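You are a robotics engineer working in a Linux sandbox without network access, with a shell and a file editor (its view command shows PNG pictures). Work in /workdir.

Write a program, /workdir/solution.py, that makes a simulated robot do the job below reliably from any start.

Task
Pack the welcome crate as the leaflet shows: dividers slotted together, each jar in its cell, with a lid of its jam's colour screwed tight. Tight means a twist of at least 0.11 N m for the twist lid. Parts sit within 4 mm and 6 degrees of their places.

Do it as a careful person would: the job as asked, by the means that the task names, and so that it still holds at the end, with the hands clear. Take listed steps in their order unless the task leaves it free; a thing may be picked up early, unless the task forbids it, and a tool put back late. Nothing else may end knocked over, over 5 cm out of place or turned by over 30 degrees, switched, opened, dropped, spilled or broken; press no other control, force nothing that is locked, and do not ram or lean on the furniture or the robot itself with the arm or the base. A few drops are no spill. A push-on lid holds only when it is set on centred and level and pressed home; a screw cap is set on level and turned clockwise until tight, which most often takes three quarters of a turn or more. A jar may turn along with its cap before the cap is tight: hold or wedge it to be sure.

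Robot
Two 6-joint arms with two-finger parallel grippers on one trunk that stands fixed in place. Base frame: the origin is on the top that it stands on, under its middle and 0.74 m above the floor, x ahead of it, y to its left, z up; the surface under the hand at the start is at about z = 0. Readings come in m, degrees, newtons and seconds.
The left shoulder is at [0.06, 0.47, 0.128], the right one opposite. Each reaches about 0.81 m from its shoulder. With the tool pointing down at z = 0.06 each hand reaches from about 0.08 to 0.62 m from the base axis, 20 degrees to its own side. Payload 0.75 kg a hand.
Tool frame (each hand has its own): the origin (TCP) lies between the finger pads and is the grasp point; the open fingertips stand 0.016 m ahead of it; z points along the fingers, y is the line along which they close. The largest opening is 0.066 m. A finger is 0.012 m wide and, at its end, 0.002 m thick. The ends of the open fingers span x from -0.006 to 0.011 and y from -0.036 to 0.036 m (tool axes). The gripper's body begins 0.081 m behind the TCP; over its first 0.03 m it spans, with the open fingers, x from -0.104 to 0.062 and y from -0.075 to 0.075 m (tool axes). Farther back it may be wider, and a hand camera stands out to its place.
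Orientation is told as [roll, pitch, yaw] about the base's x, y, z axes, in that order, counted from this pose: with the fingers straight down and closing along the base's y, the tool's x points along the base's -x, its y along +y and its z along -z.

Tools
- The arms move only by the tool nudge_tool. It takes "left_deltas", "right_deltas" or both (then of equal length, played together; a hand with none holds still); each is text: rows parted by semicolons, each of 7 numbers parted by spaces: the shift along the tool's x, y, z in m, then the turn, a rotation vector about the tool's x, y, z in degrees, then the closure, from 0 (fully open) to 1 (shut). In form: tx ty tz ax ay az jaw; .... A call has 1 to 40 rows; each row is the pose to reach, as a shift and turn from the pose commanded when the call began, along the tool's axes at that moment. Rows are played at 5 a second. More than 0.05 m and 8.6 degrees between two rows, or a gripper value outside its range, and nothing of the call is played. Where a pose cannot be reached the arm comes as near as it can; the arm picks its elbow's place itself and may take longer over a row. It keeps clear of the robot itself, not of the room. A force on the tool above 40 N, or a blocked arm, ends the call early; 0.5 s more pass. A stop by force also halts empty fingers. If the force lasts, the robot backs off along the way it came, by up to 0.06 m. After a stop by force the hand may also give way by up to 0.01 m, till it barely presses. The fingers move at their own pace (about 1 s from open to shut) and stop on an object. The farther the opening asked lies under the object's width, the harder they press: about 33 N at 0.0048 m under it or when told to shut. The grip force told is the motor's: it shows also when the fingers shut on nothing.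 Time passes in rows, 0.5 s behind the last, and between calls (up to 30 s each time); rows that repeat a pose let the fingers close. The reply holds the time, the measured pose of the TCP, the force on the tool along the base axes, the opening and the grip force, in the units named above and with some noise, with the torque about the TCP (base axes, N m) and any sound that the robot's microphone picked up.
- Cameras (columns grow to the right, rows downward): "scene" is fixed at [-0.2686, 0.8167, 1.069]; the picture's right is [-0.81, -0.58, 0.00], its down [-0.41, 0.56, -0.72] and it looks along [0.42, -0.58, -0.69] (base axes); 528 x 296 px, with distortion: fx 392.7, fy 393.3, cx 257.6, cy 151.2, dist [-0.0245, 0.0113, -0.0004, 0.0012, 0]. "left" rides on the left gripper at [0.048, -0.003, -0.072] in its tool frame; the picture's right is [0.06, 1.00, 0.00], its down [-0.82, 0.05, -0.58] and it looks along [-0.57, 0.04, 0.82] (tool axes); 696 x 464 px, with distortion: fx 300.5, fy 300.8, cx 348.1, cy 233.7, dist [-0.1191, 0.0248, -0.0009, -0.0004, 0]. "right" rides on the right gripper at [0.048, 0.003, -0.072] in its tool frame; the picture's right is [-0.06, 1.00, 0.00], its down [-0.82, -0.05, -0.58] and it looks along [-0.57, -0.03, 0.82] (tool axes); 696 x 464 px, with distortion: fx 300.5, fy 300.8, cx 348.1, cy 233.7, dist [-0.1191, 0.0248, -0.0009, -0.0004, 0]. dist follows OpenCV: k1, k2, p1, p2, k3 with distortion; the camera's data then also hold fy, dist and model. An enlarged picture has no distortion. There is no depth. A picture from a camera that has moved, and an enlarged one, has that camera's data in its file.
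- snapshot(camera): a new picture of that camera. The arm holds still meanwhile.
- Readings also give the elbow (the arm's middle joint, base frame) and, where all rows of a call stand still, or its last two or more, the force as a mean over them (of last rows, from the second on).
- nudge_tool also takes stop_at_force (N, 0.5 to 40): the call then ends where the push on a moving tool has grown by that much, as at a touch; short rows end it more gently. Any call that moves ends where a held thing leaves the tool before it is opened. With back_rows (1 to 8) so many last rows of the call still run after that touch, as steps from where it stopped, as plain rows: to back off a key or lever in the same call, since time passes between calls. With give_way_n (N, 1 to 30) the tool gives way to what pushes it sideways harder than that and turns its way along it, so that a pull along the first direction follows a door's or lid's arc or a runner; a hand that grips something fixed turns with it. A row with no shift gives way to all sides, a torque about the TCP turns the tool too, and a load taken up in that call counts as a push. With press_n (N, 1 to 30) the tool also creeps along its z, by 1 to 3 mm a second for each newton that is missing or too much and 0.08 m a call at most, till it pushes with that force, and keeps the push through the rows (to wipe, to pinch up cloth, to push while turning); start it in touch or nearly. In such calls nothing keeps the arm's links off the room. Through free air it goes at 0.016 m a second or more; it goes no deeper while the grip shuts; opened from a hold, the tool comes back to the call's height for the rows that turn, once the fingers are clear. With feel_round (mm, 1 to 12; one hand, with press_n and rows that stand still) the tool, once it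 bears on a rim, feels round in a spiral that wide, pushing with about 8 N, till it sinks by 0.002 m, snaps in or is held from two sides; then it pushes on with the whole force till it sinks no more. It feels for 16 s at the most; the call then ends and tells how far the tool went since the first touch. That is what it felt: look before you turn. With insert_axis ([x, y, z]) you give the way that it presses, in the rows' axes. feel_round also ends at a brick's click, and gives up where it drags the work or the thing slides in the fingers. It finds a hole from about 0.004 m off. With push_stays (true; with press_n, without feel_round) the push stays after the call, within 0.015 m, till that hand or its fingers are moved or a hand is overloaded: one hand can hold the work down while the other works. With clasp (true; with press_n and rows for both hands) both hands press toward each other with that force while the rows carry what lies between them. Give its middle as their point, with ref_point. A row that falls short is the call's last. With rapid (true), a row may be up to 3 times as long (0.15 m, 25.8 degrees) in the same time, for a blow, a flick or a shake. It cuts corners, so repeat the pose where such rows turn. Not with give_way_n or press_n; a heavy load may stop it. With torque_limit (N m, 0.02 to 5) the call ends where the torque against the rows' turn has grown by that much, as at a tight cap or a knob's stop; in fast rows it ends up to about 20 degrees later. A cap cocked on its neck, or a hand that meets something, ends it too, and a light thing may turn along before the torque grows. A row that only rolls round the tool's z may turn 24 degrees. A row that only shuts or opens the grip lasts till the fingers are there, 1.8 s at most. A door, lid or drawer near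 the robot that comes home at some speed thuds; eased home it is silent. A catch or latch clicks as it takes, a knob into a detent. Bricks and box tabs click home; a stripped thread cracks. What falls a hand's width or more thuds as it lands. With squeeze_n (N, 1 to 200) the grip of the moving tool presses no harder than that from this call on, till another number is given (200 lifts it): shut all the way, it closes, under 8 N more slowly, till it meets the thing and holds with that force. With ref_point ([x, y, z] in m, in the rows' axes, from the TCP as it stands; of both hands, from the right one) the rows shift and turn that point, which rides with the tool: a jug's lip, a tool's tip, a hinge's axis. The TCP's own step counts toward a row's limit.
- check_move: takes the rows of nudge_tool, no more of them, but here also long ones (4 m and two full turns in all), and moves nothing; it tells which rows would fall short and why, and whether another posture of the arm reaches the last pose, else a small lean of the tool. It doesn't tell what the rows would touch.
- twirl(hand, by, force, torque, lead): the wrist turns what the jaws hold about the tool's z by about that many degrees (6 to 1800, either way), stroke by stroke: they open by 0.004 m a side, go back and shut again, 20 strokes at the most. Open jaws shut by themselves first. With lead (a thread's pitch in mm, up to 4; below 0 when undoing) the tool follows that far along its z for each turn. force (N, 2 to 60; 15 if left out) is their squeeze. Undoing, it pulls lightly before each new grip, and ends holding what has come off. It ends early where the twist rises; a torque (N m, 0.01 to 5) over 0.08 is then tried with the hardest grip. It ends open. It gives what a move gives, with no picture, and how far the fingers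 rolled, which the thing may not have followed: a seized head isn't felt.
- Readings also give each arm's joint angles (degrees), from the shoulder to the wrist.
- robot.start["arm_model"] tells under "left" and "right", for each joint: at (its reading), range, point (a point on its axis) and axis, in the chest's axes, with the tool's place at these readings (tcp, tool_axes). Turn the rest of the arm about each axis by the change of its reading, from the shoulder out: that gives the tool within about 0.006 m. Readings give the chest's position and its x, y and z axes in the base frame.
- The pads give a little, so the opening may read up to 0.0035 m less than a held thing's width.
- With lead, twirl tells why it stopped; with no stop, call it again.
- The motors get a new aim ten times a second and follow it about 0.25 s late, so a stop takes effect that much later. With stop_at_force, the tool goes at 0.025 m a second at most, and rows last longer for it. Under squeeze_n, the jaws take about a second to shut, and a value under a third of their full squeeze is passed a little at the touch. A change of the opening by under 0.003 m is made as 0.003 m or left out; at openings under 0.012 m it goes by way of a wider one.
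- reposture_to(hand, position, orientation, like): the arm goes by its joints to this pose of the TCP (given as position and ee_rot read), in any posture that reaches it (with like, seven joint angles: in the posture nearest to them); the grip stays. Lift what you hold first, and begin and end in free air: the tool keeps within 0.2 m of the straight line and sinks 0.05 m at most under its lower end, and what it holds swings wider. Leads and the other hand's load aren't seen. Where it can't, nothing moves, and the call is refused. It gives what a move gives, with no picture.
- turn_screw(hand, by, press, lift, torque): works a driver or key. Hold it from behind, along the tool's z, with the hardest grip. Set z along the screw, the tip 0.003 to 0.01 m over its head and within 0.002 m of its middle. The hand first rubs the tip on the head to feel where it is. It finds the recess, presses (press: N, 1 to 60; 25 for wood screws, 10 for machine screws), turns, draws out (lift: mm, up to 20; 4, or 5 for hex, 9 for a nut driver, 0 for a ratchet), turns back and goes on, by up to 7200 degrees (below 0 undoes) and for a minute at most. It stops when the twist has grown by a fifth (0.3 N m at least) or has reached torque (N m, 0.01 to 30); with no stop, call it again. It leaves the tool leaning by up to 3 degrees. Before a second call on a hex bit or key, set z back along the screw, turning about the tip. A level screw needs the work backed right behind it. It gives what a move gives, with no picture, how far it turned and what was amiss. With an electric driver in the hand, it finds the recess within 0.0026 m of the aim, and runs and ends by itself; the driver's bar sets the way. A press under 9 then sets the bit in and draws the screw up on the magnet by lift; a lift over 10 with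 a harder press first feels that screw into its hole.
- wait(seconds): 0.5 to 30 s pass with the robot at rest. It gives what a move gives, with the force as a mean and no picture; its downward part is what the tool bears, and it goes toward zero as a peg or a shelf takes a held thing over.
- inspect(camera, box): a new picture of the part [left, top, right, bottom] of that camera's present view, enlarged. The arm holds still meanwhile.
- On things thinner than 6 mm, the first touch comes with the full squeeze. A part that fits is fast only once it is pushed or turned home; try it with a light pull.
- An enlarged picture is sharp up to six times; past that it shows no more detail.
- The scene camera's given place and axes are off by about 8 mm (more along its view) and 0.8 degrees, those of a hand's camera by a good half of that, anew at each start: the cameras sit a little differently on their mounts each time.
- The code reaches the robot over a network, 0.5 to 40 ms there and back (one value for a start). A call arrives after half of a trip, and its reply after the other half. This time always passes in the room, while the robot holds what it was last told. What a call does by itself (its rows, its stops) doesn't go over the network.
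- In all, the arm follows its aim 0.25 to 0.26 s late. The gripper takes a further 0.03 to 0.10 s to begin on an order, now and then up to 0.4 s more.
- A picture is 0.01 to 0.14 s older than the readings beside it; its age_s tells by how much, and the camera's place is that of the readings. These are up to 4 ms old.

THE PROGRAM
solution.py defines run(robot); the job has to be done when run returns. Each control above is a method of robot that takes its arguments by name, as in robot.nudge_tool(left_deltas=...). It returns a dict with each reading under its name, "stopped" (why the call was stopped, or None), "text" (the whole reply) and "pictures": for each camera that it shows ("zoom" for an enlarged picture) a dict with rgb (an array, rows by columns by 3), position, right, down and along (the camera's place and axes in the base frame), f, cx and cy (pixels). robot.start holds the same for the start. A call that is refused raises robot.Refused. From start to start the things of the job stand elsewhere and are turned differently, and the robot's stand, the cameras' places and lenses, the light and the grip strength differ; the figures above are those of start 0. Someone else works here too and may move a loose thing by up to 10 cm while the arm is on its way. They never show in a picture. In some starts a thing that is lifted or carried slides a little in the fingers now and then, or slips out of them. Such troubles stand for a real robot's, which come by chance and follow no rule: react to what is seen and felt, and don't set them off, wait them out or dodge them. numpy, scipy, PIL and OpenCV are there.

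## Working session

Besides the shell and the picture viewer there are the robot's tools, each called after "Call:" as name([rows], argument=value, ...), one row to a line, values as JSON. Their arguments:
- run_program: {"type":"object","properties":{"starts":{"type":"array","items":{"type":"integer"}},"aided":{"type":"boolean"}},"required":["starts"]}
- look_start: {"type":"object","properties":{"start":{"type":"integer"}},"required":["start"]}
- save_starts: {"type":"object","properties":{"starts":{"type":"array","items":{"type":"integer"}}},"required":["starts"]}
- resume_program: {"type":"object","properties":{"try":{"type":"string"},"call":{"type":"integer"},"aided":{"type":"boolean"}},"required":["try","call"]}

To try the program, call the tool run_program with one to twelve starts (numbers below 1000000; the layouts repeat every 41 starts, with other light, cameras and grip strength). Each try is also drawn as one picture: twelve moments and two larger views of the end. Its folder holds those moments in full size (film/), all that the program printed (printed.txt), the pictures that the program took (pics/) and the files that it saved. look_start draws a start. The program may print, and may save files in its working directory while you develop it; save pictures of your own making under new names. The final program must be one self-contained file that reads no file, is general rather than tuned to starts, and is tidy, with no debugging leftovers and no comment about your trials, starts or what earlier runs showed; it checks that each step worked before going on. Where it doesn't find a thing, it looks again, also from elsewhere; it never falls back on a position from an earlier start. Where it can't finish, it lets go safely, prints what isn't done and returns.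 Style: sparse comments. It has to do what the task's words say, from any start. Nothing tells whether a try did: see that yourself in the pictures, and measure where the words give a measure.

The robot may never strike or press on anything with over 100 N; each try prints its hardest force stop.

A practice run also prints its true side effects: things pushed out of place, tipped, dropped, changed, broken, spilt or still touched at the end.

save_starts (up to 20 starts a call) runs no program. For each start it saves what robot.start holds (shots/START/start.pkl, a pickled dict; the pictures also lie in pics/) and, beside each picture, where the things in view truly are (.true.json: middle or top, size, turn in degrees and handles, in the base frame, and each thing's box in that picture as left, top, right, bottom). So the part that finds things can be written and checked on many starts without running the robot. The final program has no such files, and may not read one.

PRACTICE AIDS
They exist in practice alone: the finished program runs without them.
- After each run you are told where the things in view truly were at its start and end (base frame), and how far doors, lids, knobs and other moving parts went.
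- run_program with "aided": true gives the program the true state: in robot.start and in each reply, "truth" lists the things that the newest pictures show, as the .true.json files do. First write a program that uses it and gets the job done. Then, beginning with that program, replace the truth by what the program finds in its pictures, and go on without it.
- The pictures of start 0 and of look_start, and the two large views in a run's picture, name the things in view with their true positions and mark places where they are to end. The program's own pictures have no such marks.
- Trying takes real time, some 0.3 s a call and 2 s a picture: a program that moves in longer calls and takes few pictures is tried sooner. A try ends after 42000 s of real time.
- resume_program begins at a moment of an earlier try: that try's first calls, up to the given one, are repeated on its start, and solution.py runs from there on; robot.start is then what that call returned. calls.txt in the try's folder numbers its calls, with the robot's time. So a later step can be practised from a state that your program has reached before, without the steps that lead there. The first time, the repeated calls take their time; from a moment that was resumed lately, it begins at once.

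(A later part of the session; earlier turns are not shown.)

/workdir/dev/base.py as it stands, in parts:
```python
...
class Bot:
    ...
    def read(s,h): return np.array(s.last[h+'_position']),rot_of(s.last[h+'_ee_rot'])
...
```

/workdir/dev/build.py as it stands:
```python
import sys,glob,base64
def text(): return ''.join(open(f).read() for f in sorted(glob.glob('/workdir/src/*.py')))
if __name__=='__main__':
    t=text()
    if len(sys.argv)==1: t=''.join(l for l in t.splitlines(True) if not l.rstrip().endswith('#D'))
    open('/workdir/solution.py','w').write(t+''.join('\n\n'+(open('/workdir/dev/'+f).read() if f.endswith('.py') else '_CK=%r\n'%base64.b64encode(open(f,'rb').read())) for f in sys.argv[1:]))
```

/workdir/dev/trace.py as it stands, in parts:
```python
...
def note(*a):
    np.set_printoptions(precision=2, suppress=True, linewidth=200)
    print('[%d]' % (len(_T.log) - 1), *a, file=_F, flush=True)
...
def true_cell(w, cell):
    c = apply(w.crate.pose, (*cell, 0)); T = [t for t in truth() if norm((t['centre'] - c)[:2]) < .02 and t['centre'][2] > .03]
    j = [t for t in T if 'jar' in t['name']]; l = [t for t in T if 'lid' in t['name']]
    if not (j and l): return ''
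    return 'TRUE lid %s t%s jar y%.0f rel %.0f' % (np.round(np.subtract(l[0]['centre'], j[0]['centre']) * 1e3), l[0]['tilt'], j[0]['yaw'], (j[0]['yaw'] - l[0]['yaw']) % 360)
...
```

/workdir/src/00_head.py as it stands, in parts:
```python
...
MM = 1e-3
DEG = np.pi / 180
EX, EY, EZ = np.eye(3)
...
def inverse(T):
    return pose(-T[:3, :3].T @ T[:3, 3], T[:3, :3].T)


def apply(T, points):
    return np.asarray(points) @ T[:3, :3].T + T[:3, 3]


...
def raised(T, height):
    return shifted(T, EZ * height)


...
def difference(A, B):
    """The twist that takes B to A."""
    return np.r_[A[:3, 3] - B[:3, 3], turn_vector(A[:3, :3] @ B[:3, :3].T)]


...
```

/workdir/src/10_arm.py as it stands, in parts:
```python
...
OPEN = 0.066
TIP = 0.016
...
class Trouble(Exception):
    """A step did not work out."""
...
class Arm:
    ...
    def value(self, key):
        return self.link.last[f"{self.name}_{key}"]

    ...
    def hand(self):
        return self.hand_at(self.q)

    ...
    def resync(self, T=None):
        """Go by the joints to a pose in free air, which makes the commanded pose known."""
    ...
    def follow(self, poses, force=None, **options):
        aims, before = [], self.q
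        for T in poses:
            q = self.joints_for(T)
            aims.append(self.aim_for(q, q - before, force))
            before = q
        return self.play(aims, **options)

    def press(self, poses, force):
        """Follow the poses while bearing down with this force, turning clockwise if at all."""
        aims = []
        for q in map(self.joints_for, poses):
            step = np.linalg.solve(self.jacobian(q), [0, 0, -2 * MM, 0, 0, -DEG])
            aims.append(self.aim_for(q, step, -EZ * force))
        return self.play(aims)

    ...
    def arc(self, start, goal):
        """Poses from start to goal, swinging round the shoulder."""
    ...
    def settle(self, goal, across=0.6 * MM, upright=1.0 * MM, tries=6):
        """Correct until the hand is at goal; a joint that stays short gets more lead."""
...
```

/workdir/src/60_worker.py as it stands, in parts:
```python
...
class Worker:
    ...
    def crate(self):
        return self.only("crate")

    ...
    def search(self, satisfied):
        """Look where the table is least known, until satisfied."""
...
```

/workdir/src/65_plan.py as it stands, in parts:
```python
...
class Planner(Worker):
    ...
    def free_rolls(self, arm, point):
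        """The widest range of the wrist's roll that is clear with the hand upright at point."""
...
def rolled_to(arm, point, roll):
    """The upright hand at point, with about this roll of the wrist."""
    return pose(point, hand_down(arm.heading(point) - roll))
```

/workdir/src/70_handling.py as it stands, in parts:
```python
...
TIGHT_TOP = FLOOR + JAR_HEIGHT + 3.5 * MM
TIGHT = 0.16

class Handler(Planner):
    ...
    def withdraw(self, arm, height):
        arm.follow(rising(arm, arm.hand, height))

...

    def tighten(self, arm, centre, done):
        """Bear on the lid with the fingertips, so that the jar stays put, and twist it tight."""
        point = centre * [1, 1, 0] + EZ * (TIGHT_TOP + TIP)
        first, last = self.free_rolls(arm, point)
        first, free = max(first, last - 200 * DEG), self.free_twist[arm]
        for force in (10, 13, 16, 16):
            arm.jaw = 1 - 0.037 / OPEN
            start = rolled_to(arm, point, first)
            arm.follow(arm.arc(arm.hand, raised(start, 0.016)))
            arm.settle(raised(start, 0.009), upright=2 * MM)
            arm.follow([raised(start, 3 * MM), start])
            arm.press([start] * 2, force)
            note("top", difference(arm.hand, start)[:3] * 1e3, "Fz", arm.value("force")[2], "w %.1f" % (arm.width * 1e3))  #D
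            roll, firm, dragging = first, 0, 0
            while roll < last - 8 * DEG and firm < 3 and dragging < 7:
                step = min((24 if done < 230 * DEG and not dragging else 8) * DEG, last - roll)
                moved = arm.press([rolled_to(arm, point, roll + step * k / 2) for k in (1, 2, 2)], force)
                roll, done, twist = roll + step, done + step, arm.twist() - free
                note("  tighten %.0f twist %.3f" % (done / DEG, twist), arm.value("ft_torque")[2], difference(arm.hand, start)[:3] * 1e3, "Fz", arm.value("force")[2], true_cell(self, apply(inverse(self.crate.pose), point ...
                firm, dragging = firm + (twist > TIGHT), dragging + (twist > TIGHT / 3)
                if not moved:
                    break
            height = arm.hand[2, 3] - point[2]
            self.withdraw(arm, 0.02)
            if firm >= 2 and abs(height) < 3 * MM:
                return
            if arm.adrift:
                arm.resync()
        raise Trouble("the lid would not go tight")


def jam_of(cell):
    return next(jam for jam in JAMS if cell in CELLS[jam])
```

Call:
run_program(starts=[14,7], aided=true)

```text
start 14: the program ran to its end; ended at 1029 s after 775 calls; force stops 0; side effects: none; picture: runs/020_start14/film.png
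truly, at the start (base frame, m): welcome crate middle [0.293, -0.031, 0.023], turned -82.0 degrees; long divider middle [0.416, -0.262, 0.027], turned -75.0 degrees; short divider middle [0.378, -0.273, 0.027], turned -75.0 degrees; short divider middle [0.339, -0.283, 0.027], turned -75.0 degrees; small damson jam jar middle [0.435, 0.05, 0.033], turned 91.0 degrees; small damson jam jar middle [0.427, 0.225, 0.033], turned 173.0 degrees; small gooseberry jam jar middle [0.285, 0.201, 0.033], turned -53.0 degrees; small gooseberry jam jar middle [0.178, 0.191, 0.033], turned 54.0 degrees; small marmalade jar middle [0.35, 0.375, 0.033], turned 143.0 degrees; small marmalade jar middle [0.107, 0.034, 0.033], turned -115.0 degrees; twist lid middle [0.132, -0.236, 0.006], turned 135.0 degrees; twist lid middle [0.61, -0.307, 0.006], turned -29.0 degrees; twist lid middle [0.159, -0.138, 0.006], turned 128.0 degrees; twist lid middle [0.218, -0.396, 0.006], turned 57.0 degrees; twist lid middle [0.231, -0.239, 0.006], turned -78.0 degrees; twist lid middle [0.339, -0.426, 0.006], turned 61.0 degrees
truly, at the end (base frame, m): welcome crate middle [0.29, -0.033, 0.023], turned -83.0 degrees; long divider middle [0.289, -0.032, 0.025], turned -83.0 degrees; short divider middle [0.286, -0.002, 0.025], turned -173.0 degrees; short divider middle [0.293, -0.063, 0.025], turned -174.0 degrees; small damson jam jar middle [0.311, 0.033, 0.039], turned 8.0 degrees; small damson jam jar middle [0.251, 0.025, 0.039], turned 125.0 degrees; small gooseberry jam jar middle [0.319, -0.031, 0.039], turned -38.0 degrees; small gooseberry jam jar middle [0.258, -0.036, 0.039], turned 40.0 degrees; small marmalade jar middle [0.267, -0.1, 0.039], turned -72.0 degrees; small marmalade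 jar middle [0.329, -0.092, 0.039], turned 36.0 degrees; twist lid middle [0.251, 0.025, 0.069], turned -8.0 degrees; twist lid middle [0.311, 0.033, 0.069], turned -145.0 degrees; twist lid middle [0.319, -0.031, 0.069], turned -37.0 degrees; twist lid middle [0.258, -0.036, 0.069], turned -40.0 degrees; twist lid middle [0.267, -0.1, 0.069], turned 159.0 degrees; twist lid middle [0.329, -0.092, 0.069], turned -34.0 degrees
damson jar: the damson jar is no longer where it was
The crate is packed.

start 7: the program ran to its end; ended at 1058 s after 824 calls; force stops 0; side effects: none; picture: runs/020_start7/film.png
truly, at the start (base frame, m): welcome crate middle [0.315, -0.093, 0.023], turned -106.0 degrees; long divider middle [0.49, -0.327, 0.027], turned -94.0 degrees; short divider middle [0.45, -0.324, 0.027], turned -94.0 degrees; short divider middle [0.41, -0.321, 0.027], turned -94.0 degrees; small damson jam jar middle [0.375, 0.281, 0.033], turned -67.0 degrees; small damson jam jar middle [0.255, 0.205, 0.033], turned 54.0 degrees; small gooseberry jam jar middle [0.407, 0.401, 0.033], turned -55.0 degrees; small gooseberry jam jar middle [0.537, 0.248, 0.033], turned 55.0 degrees; small marmalade jar middle [0.25, 0.433, 0.033], turned 140.0 degrees; small marmalade jar middle [0.048, 0.294, 0.033], turned -56.0 degrees; twist lid middle [0.26, -0.281, 0.006], turned -110.0 degrees; twist lid middle [0.112, -0.262, 0.006], turned 26.0 degrees; twist lid middle [0.471, -0.064, 0.006], turned 63.0 degrees; twist lid middle [0.127, -0.104, 0.006], turned -46.0 degrees; twist lid middle [0.323, -0.366, 0.006], turned 50.0 degrees; twist lid middle [0.439, -0.45, 0.006], turned 1.0 degrees
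truly, at the end (base frame, m): welcome crate middle [0.265, -0.038, 0.023], turned -150.0 degrees; long divider middle [0.265, -0.038, 0.025], turned -150.0 degrees; short divider middle [0.292, -0.022, 0.025], turned -59.0 degrees; short divider middle [0.239, -0.053, 0.025], turned -60.0 degrees; small damson jam jar middle [0.334, -0.032, 0.039], turned 18.0 degrees; small damson jam jar middle [0.3, 0.021, 0.039], turned -5.0 degrees; small gooseberry jam jar middle [0.28, -0.064, 0.039], turned 23.0 degrees; small gooseberry jam jar middle [0.251, -0.013, 0.039], turned -48.0 degrees; small marmalade jar middle [0.198, -0.041, 0.039], turned 44.0 degrees; small marmalade jar middle [0.227, -0.095, 0.039], turned 73.0 degrees; twist lid middle [0.334, -0.032, 0.069], turned 135.0 degrees; twist lid middle [0.3, 0.021, 0.069], turned -168.0 degrees; twist lid middle [0.251, -0.013, 0.069], turned -57.0 degrees; twist lid middle [0.28, -0.064, 0.069], turned -156.0 degrees; twist lid middle [0.198, -0.041, 0.069], turned -57.0 degrees; twist lid middle [0.227, -0.095, 0.069], turned -84.0 degrees
The crate is packed.
```

View /workdir/runs/020_start14/film.png

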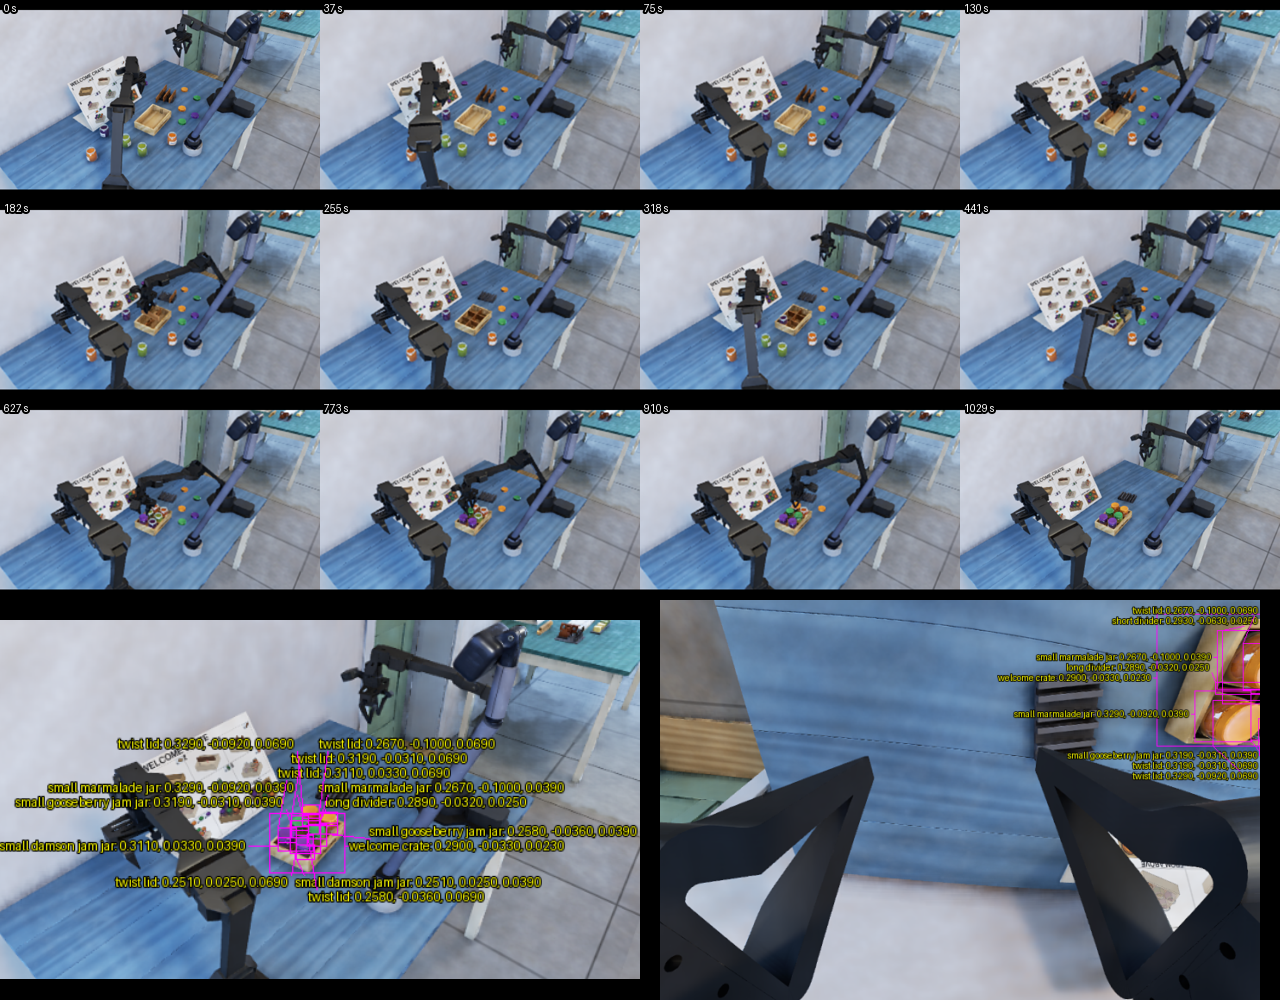

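```bash
cd /workdir && ls runs | tail -3; wc -l runs/020_start14/notes.txt; sed -n 1,95p runs/020_start14/notes.txt | cut -c1-190
```

```text
019_start17
020_start14
020_start7
384 runs/020_start14/notes.txt
[47] ===== divider 1 t 76.2
[47] stage [ 0.29 -0.03  0.  ] -82.56584522931577 [9.84] None
[51] measure rack 0.90 0.62 [-0.01 -0.13 -0.24] 0.02170758548787759 doubt [0.15 0.24 0.05]
[55] measure rack 0.96 0.50 [-0.45  2.64 -0.52] 0.0075144460323358095 doubt [0.2  0.45 0.05]
[56]   lower [-0.25  0.05  0.26] Fz 6.2
[57]   lower [-0.25 -0.28  0.17] Fz 5.1
[58]   lower [-0.35 -0.31  0.08] Fz 6.7
[60] grab divider right 0 [ 0.35  0.31 -0.08] width 5.3
[64] in hand divider 0.90 0.58 [-1.72  0.06 -0.02] [0.1  0.12 0.23] doubt [1.34 0.04 0.58 0.11 0.41 0.04] w 5.3 TRUE [-2.9 -1.9  0.5] tilt 0
[67] in hand divider 0.51 0.57 [-0.56 -0.7   0.19] [ 0.6  -0.65 -0.37] doubt [1.49 0.1  0.62 0.14 0.63 0.07] w 5.3 TRUE [-2.5 -0.9 -1.4] tilt 0
[67] measure crate 1.00 0.29 [-0.83 -0.15  1.04] 0.09878702260338801 doubt [1.02 7.93 0.11]
[70] measure crate 1.00 0.63 [-0.21  0.12  0.36] -0.013139904551531077 doubt [0.07 0.08 0.05]
[73]   lower [ 0.58 -0.49  0.08] Fz 5.3
[74]   lower [-0.14 -0.71 -0.33] Fz -0.7
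[75]   lower [-0.28 -0.99 -0.47] Fz -1.5
[76]   lower [-0.11 -0.95 -1.13] Fz -2.7
[77]   lower [-0.16 -0.92 -0.94] Fz 5.6
[78]   lower [-0.02 -0.31 -1.63] Fz 4.9
[79]   lower [-0.48 -1.3  -0.44] Fz 6.1
[80]   lower [ 0.18 -0.78 -0.44] Fz 10.9
[83] in hand divider 0.67 0.57 [-0.1  -0.14 -0.05] [ 0.52 -0.75  0.12] doubt [1.26 0.06 0.58 0.12 0.44 0.04] w 5.3 TRUE [-2.1 -1.4 -0.5] tilt 0
[83] measure crate 1.00 0.16 [-0.14  0.14  0.36] 0.22157633395116433 doubt [0.17 0.74 0.18]
[83] seat [ 0.44 -2.64 -0.31] F [4.3, 8.3, 11.6]
[89] measure crate 1.00 0.87 [0.14 0.83 0.26] -0.1197025378193247 doubt [0.06 0.08 0.05]
[89] done divider 1 TRUE der(0,0,25 y0)
[89] ===== divider 2 t 146.3
[93] measure rack 1.00 0.57 [ 1.94  1.56 -0.5 ] 0.04808446394212154 doubt [0.18 0.26 0.09]
[97] measure rack 1.00 0.51 [-0.42  0.34 -0.41] -0.05217896592493538 doubt [0.18 0.23 0.07]
[98]   lower [-0.46  0.41  0.8 ] Fz 6.0
[99]   lower [-0.28  0.26  0.59] Fz 6.0
[100]   lower [-0.51 -0.2   0.67] Fz 5.4
[102] grab divider right 0 [ 0.51  0.2  -0.67] width 5.3
[105] in hand divider 0.92 0.45 [1.02 0.25 0.27] [-0.15  1.37  0.43] doubt [1.85 0.04 0.61 0.12 0.7  0.07] w 5.3 TRUE [-1.3 -2.5 -0.5] tilt 1
[108] in hand divider 0.84 0.47 [-1.37 -0.62  0.74] [1.58 0.53 0.31] doubt [0.65 0.05 0.4  0.08 0.66 0.05] w 5.3 TRUE [-3.2  0.3 -0.5] tilt 0
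[108] measure crate 1.00 0.32 [-0.03 -0.11  0.32] 0.06699511779481884 doubt [7.94 1.01 0.11]
[111] measure crate 1.00 0.63 [0.12 0.25 0.14] -0.0037139136092211905 doubt [0.07 0.08 0.05]
[117]   lower [-0.02 -0.48 -1.55] Fz 5.7
[118]   lower [ 0.44  0.28 -1.35] Fz -0.1
[119]   lower [-0.33  0.35 -2.14] Fz -2.4
[120]   lower [-0.43 -0.39 -1.65] Fz -2.9
[121]   lower [ 0.11 -0.27 -1.66] Fz 5.5
[122]   lower [-0.56 -0.26 -1.08] Fz 4.8
[123]   lower [ 0.17 -0.15 -1.29] Fz 6.5
[124]   lower [-0.39 -0.44 -0.1 ] Fz 10.7
[127] in hand divider 0.87 0.45 [ 0.16 -0.7  -0.02] [ 1.5  -0.78  0.49] doubt [0.78 0.04 0.61 0.11 0.75 0.08] w 5.3 TRUE [-2.4  1.1 -0.2] tilt 0
[127] measure crate 1.00 0.08 [ 0.73 -0.04  0.02] -0.39571665202108247 doubt [1.35 1.11 0.3 ]
[127] seat [-1.52 -0.83 -0.17] F [-2.9, -5.6, 9.5]
[133] measure crate 1.00 0.87 [ 0.89 -0.01  0.07] 0.010459510204413965 doubt [0.06 0.08 0.05]
[133] done divider 2 TRUE der(0,0,25 y0) der(-30,-1,25 y-1)
[133] ===== divider 3 t 197.0
[137] measure rack 1.00 0.69 [1.77 0.21 0.14] 0.21256261133691845 doubt [0.18 0.62 0.11]
[141] measure rack 1.00 0.68 [-0.05  0.15  0.17] -0.09548083619415469 doubt [0.19 0.8  0.09]
[142]   lower [-0.53  0.36  0.43] Fz 5.2
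[143]   lower [-0.56  0.4   1.12] Fz 6.4
[144]   lower [-0.18  0.43  1.4 ] Fz 5.2
[148] grab divider right 0 [-0.12 -0.51 -0.39] width 5.3
[151] in hand divider 0.93 0.46 [0.47 0.19 0.02] [-0.11  2.18  0.26] doubt [1.85 0.04 0.62 0.12 0.7  0.08] w 5.3 TRUE [-0.1 -2.8 -0.3] tilt 0
[154] in hand divider 0.66 0.46 [-0.43  0.01  0.57] [0.9  1.29 0.21] doubt [0.79 0.06 0.62 0.14 0.79 0.08] w 5.3 TRUE [-2.   0.9  0.2] tilt 0
[154] measure crate 1.00 0.29 [-0.03  0.28 -0.19] 0.05409143231315716 doubt [7.93 1.06 0.12]
[157] measure crate 1.00 0.62 [-0.05  0.21  0.06] -0.06076796085502155 doubt [0.07 0.08 0.05]
[161]   lower [-0.37  0.18 -0.48] Fz 4.7
[162]   lower [ 0.28 -0.41 -0.89] Fz -1.3
[163]   lower [ 0.09 -0.32 -0.52] Fz -1.4
[164]   lower [-0.62  0.36 -0.64] Fz -1.9
[165]   lower [-0.18  0.37 -0.75] Fz 5.0
[166]   lower [-0.03  0.57 -0.96] Fz 6.6
[167]   lower [-0.02  0.26  5.22] Fz 19.0
[168]   lower [-0.39  0.26  0.11] Fz 7.7
[169]   lower [0.26 0.45 0.3 ] Fz 9.7
[172] in hand divider 0.86 0.45 [ 0.4  -0.93  0.09] [ 1.59 -1.34 -0.16] doubt [0.78 0.04 0.6  0.11 0.76 0.09] w 5.3 TRUE [-1.7  1.1 -0.7] tilt 0
[172] measure crate 1.00 0.08 [0.99 0.44 0.02] 0.49596544868714276 doubt [1.6  0.93 0.35]
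[172] seat [-0.87  0.61 -0.73] F [-1.3, -2.4, 8.5]
[178] measure crate 1.00 0.87 [ 0.49 -0.07  0.21] -0.05005376616191731 doubt [0.06 0.08 0.05]
[178] done divider 3 TRUE der(0,0,25 y0) der(-30,-0,25 y-1 t1) der(30,-1,25 y1)
[178] ===== damson jar t 248.1
[184] measure jar 1.00 1.00 [ 0.24  1.76 -0.09] -4.4427392446414674e-20 doubt [0.26 0.25 3.98]
[188] poor fit jar 0.0 1.0
[188] LOST jar damson [0.43 0.22 0.  ]
[188] TROUBLE damson jar the damson jar is no longer where it was
[188] ===== damson jar t 264.3
[191] search left [0.37 0.29 0.25] 6758.839008350744
[195] measure jar 1.00 1.00 [-0.12  1.79  0.01] -2.327635764416406e-20 doubt [0.27 0.27 3.98]
[199] measure jar 1.00 1.00 [-0.23  1.25  0.15] -7.040224355692881e-20 doubt [0.26 0.25 3.98]
[200]   lower [0.3  0.13 1.68] Fz 5.3
[201]   lower [-0.36 -0.05  0.15] Fz 2.8
[202]   lower [ 0.81 -0.11  2.99] Fz 3.1
[208] grab jar left 0 [-0.89 -0.2   1.1 ] width 41.7
[211] in hand jar 1.00 0.93 [0.12 0.07 0.83] [ 0.15  0.09 -0.  ] doubt [1.72 0.82 0.77 0.7  1.49 0.99] w 41.7 TRUE [1.3 2.1 0.2] tilt 0
[214] in hand jar 1.00 0.93 [0.13 0.1  0.95] [0.12 0.12 0.  ] doubt [1.72 0.82 0.77 0.7  1.49 0.99] w 41.7 TRUE [0.6 1.5 0.6] tilt 0
[214] measure crate 1.00 0.46 [ 0.16 -0.43  0.22] 0.10941314433535311 doubt [0.12 0.08 0.07]
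[216]   lower [-0.03 -0.39  1.3 ] Fz 4.2
[217]   lower [-0.01 -0.67  2.3 ] Fz 4.9
[218]   lower [-0.29 -0.52  1.71] Fz 4.7
[219]   lower [-0.15 -1.07  1.41] Fz 4.4
[220]   lower [-0.41 -0.23  1.62] Fz 4.8
```

```bash
cd /workdir && grep -n "===== damson lid" runs/020_start14/notes.txt | head -1; awk '/===== damson lid/{f=1} f' runs/020_start14/notes.txt | grep -v lower | head -42 | cut -c1-170; grep -h "done" runs/020_start14/notes.txt | tail -1;  grep -h "done" runs/020_start7/notes.txt | tail -1; grep -hE "TROUBLE|poor|CUT|stage|LOST" runs/020_*/notes.txt | cut -c1-200
```

```text
209:[438] ===== damson lid t 553.9
[438] ===== damson lid t 553.9
[444] measure lid 0.98 1.00 [-0.12 -0.13  0.74] -1.8181776899378647e-17 doubt [0.13 0.09 3.98]
[448] measure lid 1.00 1.00 [-0.34 -0.08 -0.65] -3.188305406451034e-17 doubt [0.11 0.07 3.98]
[457] grab lid right 0 [1.35 1.11 2.3 ] width 48.2
[460] in hand lid 0.87 0.79 [ 0.11 -0.03 -0.37] [ 0.3  -0.49  0.  ] doubt [0.19 0.09 0.32 0.78 1.08 0.99] w 48.2 TRUE [-2.6  2.8 -0. ] tilt 0
[465] in hand lid 0.75 0.73 [-1.05  0.21 -0.96] [ 0.17 -2.57  0.01] doubt [0.23 0.12 0.39 0.83 1.32 0.99] w 47.2 TRUE [ 1.2 -1.3 -0.8] tilt 1
[465] jar in cell 1.00 1.00 [-0.66  0.21  0.05] [0.58 0.41 0.93]
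[473] lid on [-0.47  0.38 -1.36] TRUE lid [ 0.  0. 33.] t0 jar y68 rel 242
[474]   run 42 twist 0.077 0.06 [-0.48 -0.16 -1.8 ] Fz 4.1 TRUE lid [ 0.  0. 33.] t0 jar y68 rel 284
[475]   run 84 twist 0.073 0.07 [-0.98 -0.83 -2.06] Fz 3.0 TRUE lid [ 0.  0. 32.] t0 jar y68 rel 326
[476]   run 126 twist 0.071 0.07 [-1.26 -0.71 -2.77] Fz 4.4 TRUE lid [ 0.  0. 32.] t0 jar y67 rel 7
[477]   run 168 twist 0.082 0.06 [-1.62 -0.49 -2.99] Fz 5.4 TRUE lid [ 0.  0. 31.] t0 jar y66 rel 48
[478]   run 210 twist 0.062 0.04 [-2.    0.04 -3.54] Fz 2.0 TRUE lid [ 0.  0. 31.] t0 jar y66 rel 90
[479]   run 252 twist 0.120 0.11 [-1.9   0.12 -4.16] Fz 15.9 TRUE lid [ 0.  0. 31.] t0 jar y64 rel 130
[488] top [ 0.55 -0.43  0.74] Fz 23.7 w 37.2
[489]   tighten 260 twist 0.120 0.18 [ 0.54 -0.72  0.35] Fz 15.7 TRUE lid [ 0. -1. 30.] t0 jar y64 rel 137
[490]   tighten 268 twist 0.127 0.22 [ 0.44 -1.22  0.24] Fz 12.9 TRUE lid [ 0.  0. 30.] t0 jar y63 rel 144
[491]   tighten 276 twist 0.100 0.16 [ 0.63 -1.52  0.45] Fz 21.1 TRUE lid [ 0.  0. 30.] t0 jar y57 rel 146
[492]   tighten 284 twist 0.148 0.19 [ 0.63 -1.62  0.45] Fz 18.1 TRUE lid [ 0.  0. 30.] t0 jar y49 rel 146
[493]   tighten 292 twist 0.121 0.22 [ 0.63 -1.62  0.45] Fz 17.0 TRUE lid [ 0.  0. 30.] t0 jar y42 rel 147
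[494]   tighten 300 twist 0.125 0.21 [ 0.63 -1.62  0.45] Fz 17.2 TRUE lid [ 0.  0. 30.] t0 jar y35 rel 148
[495]   tighten 308 twist 0.126 0.21 [ 0.63 -1.52  0.45] Fz 20.2 TRUE lid [ 0.  0. 30.] t0 jar y27 rel 148
[501] top [-0.55  0.17  0.34] Fz 30.1 w 37.4
[502]   tighten 316 twist 0.221 0.27 [-0.55  0.17  0.24] Fz 29.7 TRUE lid [ 0.  0. 30.] t0 jar y25 rel 153
[503]   tighten 324 twist 0.199 0.27 [-0.55 -0.03  0.34] Fz 28.4 TRUE lid [ 0.  0. 30.] t0 jar y16 rel 152
[504]   tighten 332 twist 0.227 0.32 [-0.55 -0.12  0.34] Fz 27.3 TRUE lid [ 0.  0. 30.] t0 jar y8 rel 152
[508] measure crate 1.00 0.58 [ 0.08 -0.5   0.17] 0.05761572426351912 doubt [0.07 0.11 0.05]
[508] done damson lid TRUE der(0,0,25 y0) der(-30,-0,25 y0) der(30,-1,25 y1) jar(-62,29,39) jar(-60,-31,39) jar(1,30,39) jar(0,-32,39) jar(63,-31,39) jar(62,32,39) lid(-6
[508] ===== damson lid t 654.5
[512] measure lid 0.82 1.00 [-2.18  0.32  0.46] -2.5575050638075864e-15 doubt [0.14 0.28 1.93]
[516] measure lid 0.98 1.00 [-1.1  0.6  0.8] -1.653289941819045e-15 doubt [0.09 0.14 3.87]
[521] grab lid right 0 [-0.32  0.12 -0.76] width 47.0
[524] in hand lid 0.97 0.79 [-0.41  0.23  0.37] [ 0.17 -0.68  0.  ] doubt [0.17 0.09 0.31 0.77 1.04 0.99] w 47.0 TRUE [-1.3 -2.2  0.1] tilt 0
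[528] in hand lid 0.92 0.81 [-0.26 -0.25  0.3 ] [-0.25  0.25  0.  ] doubt [0.16 0.09 0.31 0.79 1.02 0.99] w 47.0 TRUE [ 1.4  0.4 -1. ] tilt 0
[528] jar in cell 0.97 1.00 [ 0.22 -0.19  0.01] [0.37 0.59 0.99]
[534] lid on [-0.26 -0.37 -0.85] TRUE lid [ 0.  0. 33.] t0 jar y146 rel 223
[535]   run 42 twist 0.073 0.07 [-0.44 -0.52 -1.37] Fz 5.9 TRUE lid [ 0.  0. 33.] t0 jar y146 rel 265
[536]   run 84 twist 0.060 0.04 [-0.82 -0.51 -1.88] Fz 7.6 TRUE lid [ 0. -1. 32.] t0 jar y146 rel 307
[537]   run 126 twist 0.031 0.01 [-0.61 -0.44 -2.36] Fz 10.8 TRUE lid [ 0.  0. 32.] t0 jar y146 rel 349
[538]   run 168 twist 0.095 0.07 [-0.49 -0.51 -2.73] Fz 6.1 TRUE lid [ 0.  0. 31.] t0 jar y145 rel 30
[539]   run 210 twist 0.052 0.06 [-0.45 -0.5  -3.2 ] Fz 11.5 TRUE lid [ 0.  0. 31.] t0 jar y145 rel 72
[540]   run 252 twist 0.146 0.14 [-0.29 -0.58 -3.77] Fz 14.5 TRUE lid [ 0.  1. 30.] t0 jar y145 rel 113
[773] done marmalade lid TRUE der(-1,-1,25 y0) der(-31,-0,25 y0) der(30,-1,25 y-1) jar(-63,29,39) jar(-62,-32,39) jar(2,29,39) jar(-1,-32,39) jar(64,-31,39) jar(63,32,39) lid(-62,-32,69) lid(-63,29,69) lid(2,29,69) lid(-1,-32,69) lid(64,-31,69) lid(63,32,69)
[822] done marmalade lid TRUE der(0,0,25 y0) der(-31,-0,25 y1) der(30,-0,25 y0) jar(-63,29,39) jar(-60,-34,39) jar(0,30,39) jar(-0,-29,39) jar(60,-31,39) jar(61,30,39) lid(-63,29,69) lid(-60,-34,69) lid(-0,-29,69) lid(0,30,69) lid(60,-31,69) lid(61,30,69)
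[47] stage [ 0.29 -0.03  0.  ] -82.56584522931577 [9.84] None
[188] poor fit jar 0.0 1.0
[188] LOST jar damson [0.43 0.22 0.  ]
[188] TROUBLE damson jar the damson jar is no longer where it was
[44] stage [ 0.31 -0.09  0.  ] -105.27187638963227 [35.14] ('right', array([ 0.26, -0.03]), np.float64(-150.27187638963224), 0)
```

```bash
cd /workdir && cat > dev/s1.py <<'EOF'
import sys,re,glob
for f in sorted(glob.glob(f'/workdir/runs/{sys.argv[1]}*/notes.txt')):
    o=''
    for l in open(f):
        if 'lid on' in l:
            m=re.search(r'rel (\d+)',l); r0=int(m.group(1)) if m else 0; o+='\n  '
        m=re.search(r'(run|tighten) (\d+) twist (\S+).*Fz (\S+)(.*rel (\d+))?',l)
        if m and (m.group(1)=='tighten' or int(m.group(2))>215): o+=f" {'R'*(m.group(1)=='run')}{(int(m.group(6) or 0)-r0)%360}:{float(m.group(3))*100:.0f}/{float(m.group(4)):.0f}"
        if '] top' in l: o+=' |'
    print(f.split('/')[-2],o)
EOF
python dev/s1.py 020; grep -h "in hand lid" runs/020_*/notes.txt | cut -c1-150 | awk '{print $5,$6}' | tr '\n' ';'
```

```text
020_start14 
   R248:12/16 | 255:12/16 262:13/13 264:10/21 264:15/18 265:12/17 266:12/17 266:13/20 | 271:22/30 270:20/28 270:23/27
   R250:15/14 | 257:8/28 264:14/28 271:23/26 271:22/23 271:22/23
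   R246:9/18 | 254:8/19 261:10/18 265:8/17 270:22/19 270:18/19 270:14/23 271:7/21
   R249:8/15 | 257:9/25 264:9/29 271:18/27 270:22/23 270:23/24
   R249:10/19 | 257:12/20 265:12/22 270:22/24 270:22/24 270:27/24
   R250:20/19 | 257:10/26 264:18/26 270:20/23 270:26/24
020_start7 
   R249:17/15 | 255:7/16 263:13/19 269:18/21 269:17/18 269:16/20
   R246:13/14 | 254:9/22 261:12/22 266:12/22 269:12/21 270:13/15 269:10/14 269:12/14 | 270:19/27 269:19/22 269:26/27
   R249:16/13 | 257:15/26 263:18/22 270:20/24 270:23/28
   R249:18/17 | 256:9/27 263:13/27 270:15/19 270:17/21 270:17/19 270:19/22
   R249:15/13 | 256:13/30 263:10/19 269:15/22 270:17/24 269:18/24 269:14/24 269:22/20
   R250:18/9 | 256:11/21 263:17/22 267:15/22 270:16/21 270:17/23 270:15/23 270:17/22
0.87 0.79;0.75 0.73;0.97 0.79;0.92 0.81;0.97 0.79;0.87 0.79;1.00 0.79;0.95 0.79;0.97 0.79;0.97 0.77;1.00 0.79;0.85 0.81;1.00 0.75;0.75 0.75;0.92 0.78;0.57 0.77;0.97 0.80;0.61 0.79;1.00 0.77;0.82 0.79;1.00 0.80;0.85 0.80;0.97 0.79;0.71 0.79;
```

```bash
cd /workdir && python - <<'EOF'
p='/workdir/src/70_handling.py'; s=open(p).read()
a=s.index('    def tighten(self'); b=s.index('def jam_of')
s=s[:a]+'''    def tighten(self, arm, centre, done):
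        """Bear on the lid with the fingertips, so that the jar stays put, and twist it tight."""
        point = centre * [1, 1, 0] + EZ * (TIGHT_TOP + TIP)
        first, last = self.free_rolls(arm, point)
        start, force = rolled_to(arm, point, max(first, last - 200 * DEG)), 12
        for _ in range(5):
            arm.jaw = 1 - 0.037 / OPEN
            arm.follow(arm.arc(arm.hand, raised(start, 0.016)))
            arm.settle(raised(start, 0.009), upright=2 * MM)
            arm.follow([raised(start, 3 * MM), start])
            moved = arm.press([start] * 2, force)
            note("top", difference(arm.hand, start)[:3] * 1e3, "Fz", arm.value("force")[2], "w %.1f" % (arm.width * 1e3))  #D
            roll, twists = max(first, last - 200 * DEG), []
            while moved and roll < last - 7 * DEG and len(twists) < 9 and sum(twists[-3:]) < 3 * TIGHT:
                step = min((24 if done < 230 * DEG and not twists else 8) * DEG, last - roll)
                moved = arm.press([rolled_to(arm, point, roll + step * k / 2) for k in (1, 2, 2)], force)
                roll, done, twist = roll + step, done + step, arm.twist() - self.free_twist[arm]
                note("  tighten %.0f twist %.3f" % (done / DEG, twist), arm.value("ft_torque")[2], difference(arm.hand, start)[:3] * 1e3, "Fz", arm.value("force")[2], force, true_cell(self, apply(inverse(self.crate.pose), point)[:2]))  #D
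                if twists or twist > TIGHT / 3:
                    twists.append(twist)
                if len(twists) > 2 and twist < TIGHT and abs(arm.value("force")[2]) < 29:
                    force = min(force + 2, 20)
            height = arm.hand[2, 3] - point[2]
            self.withdraw(arm, 0.02)
            if sum(twists[-3:]) > 2.7 * TIGHT and abs(height) < 3 * MM:
                return
            if arm.adrift:
                force -= 2
                arm.resync()
        raise Trouble("the lid would not go tight")


'''+s[b:]
s=s.replace("TIGHT = 0.16","TIGHT = 0.18")
open(p,'w').write(s)
EOF
python dev/build.py trace.py
```

```text
(no output)
```

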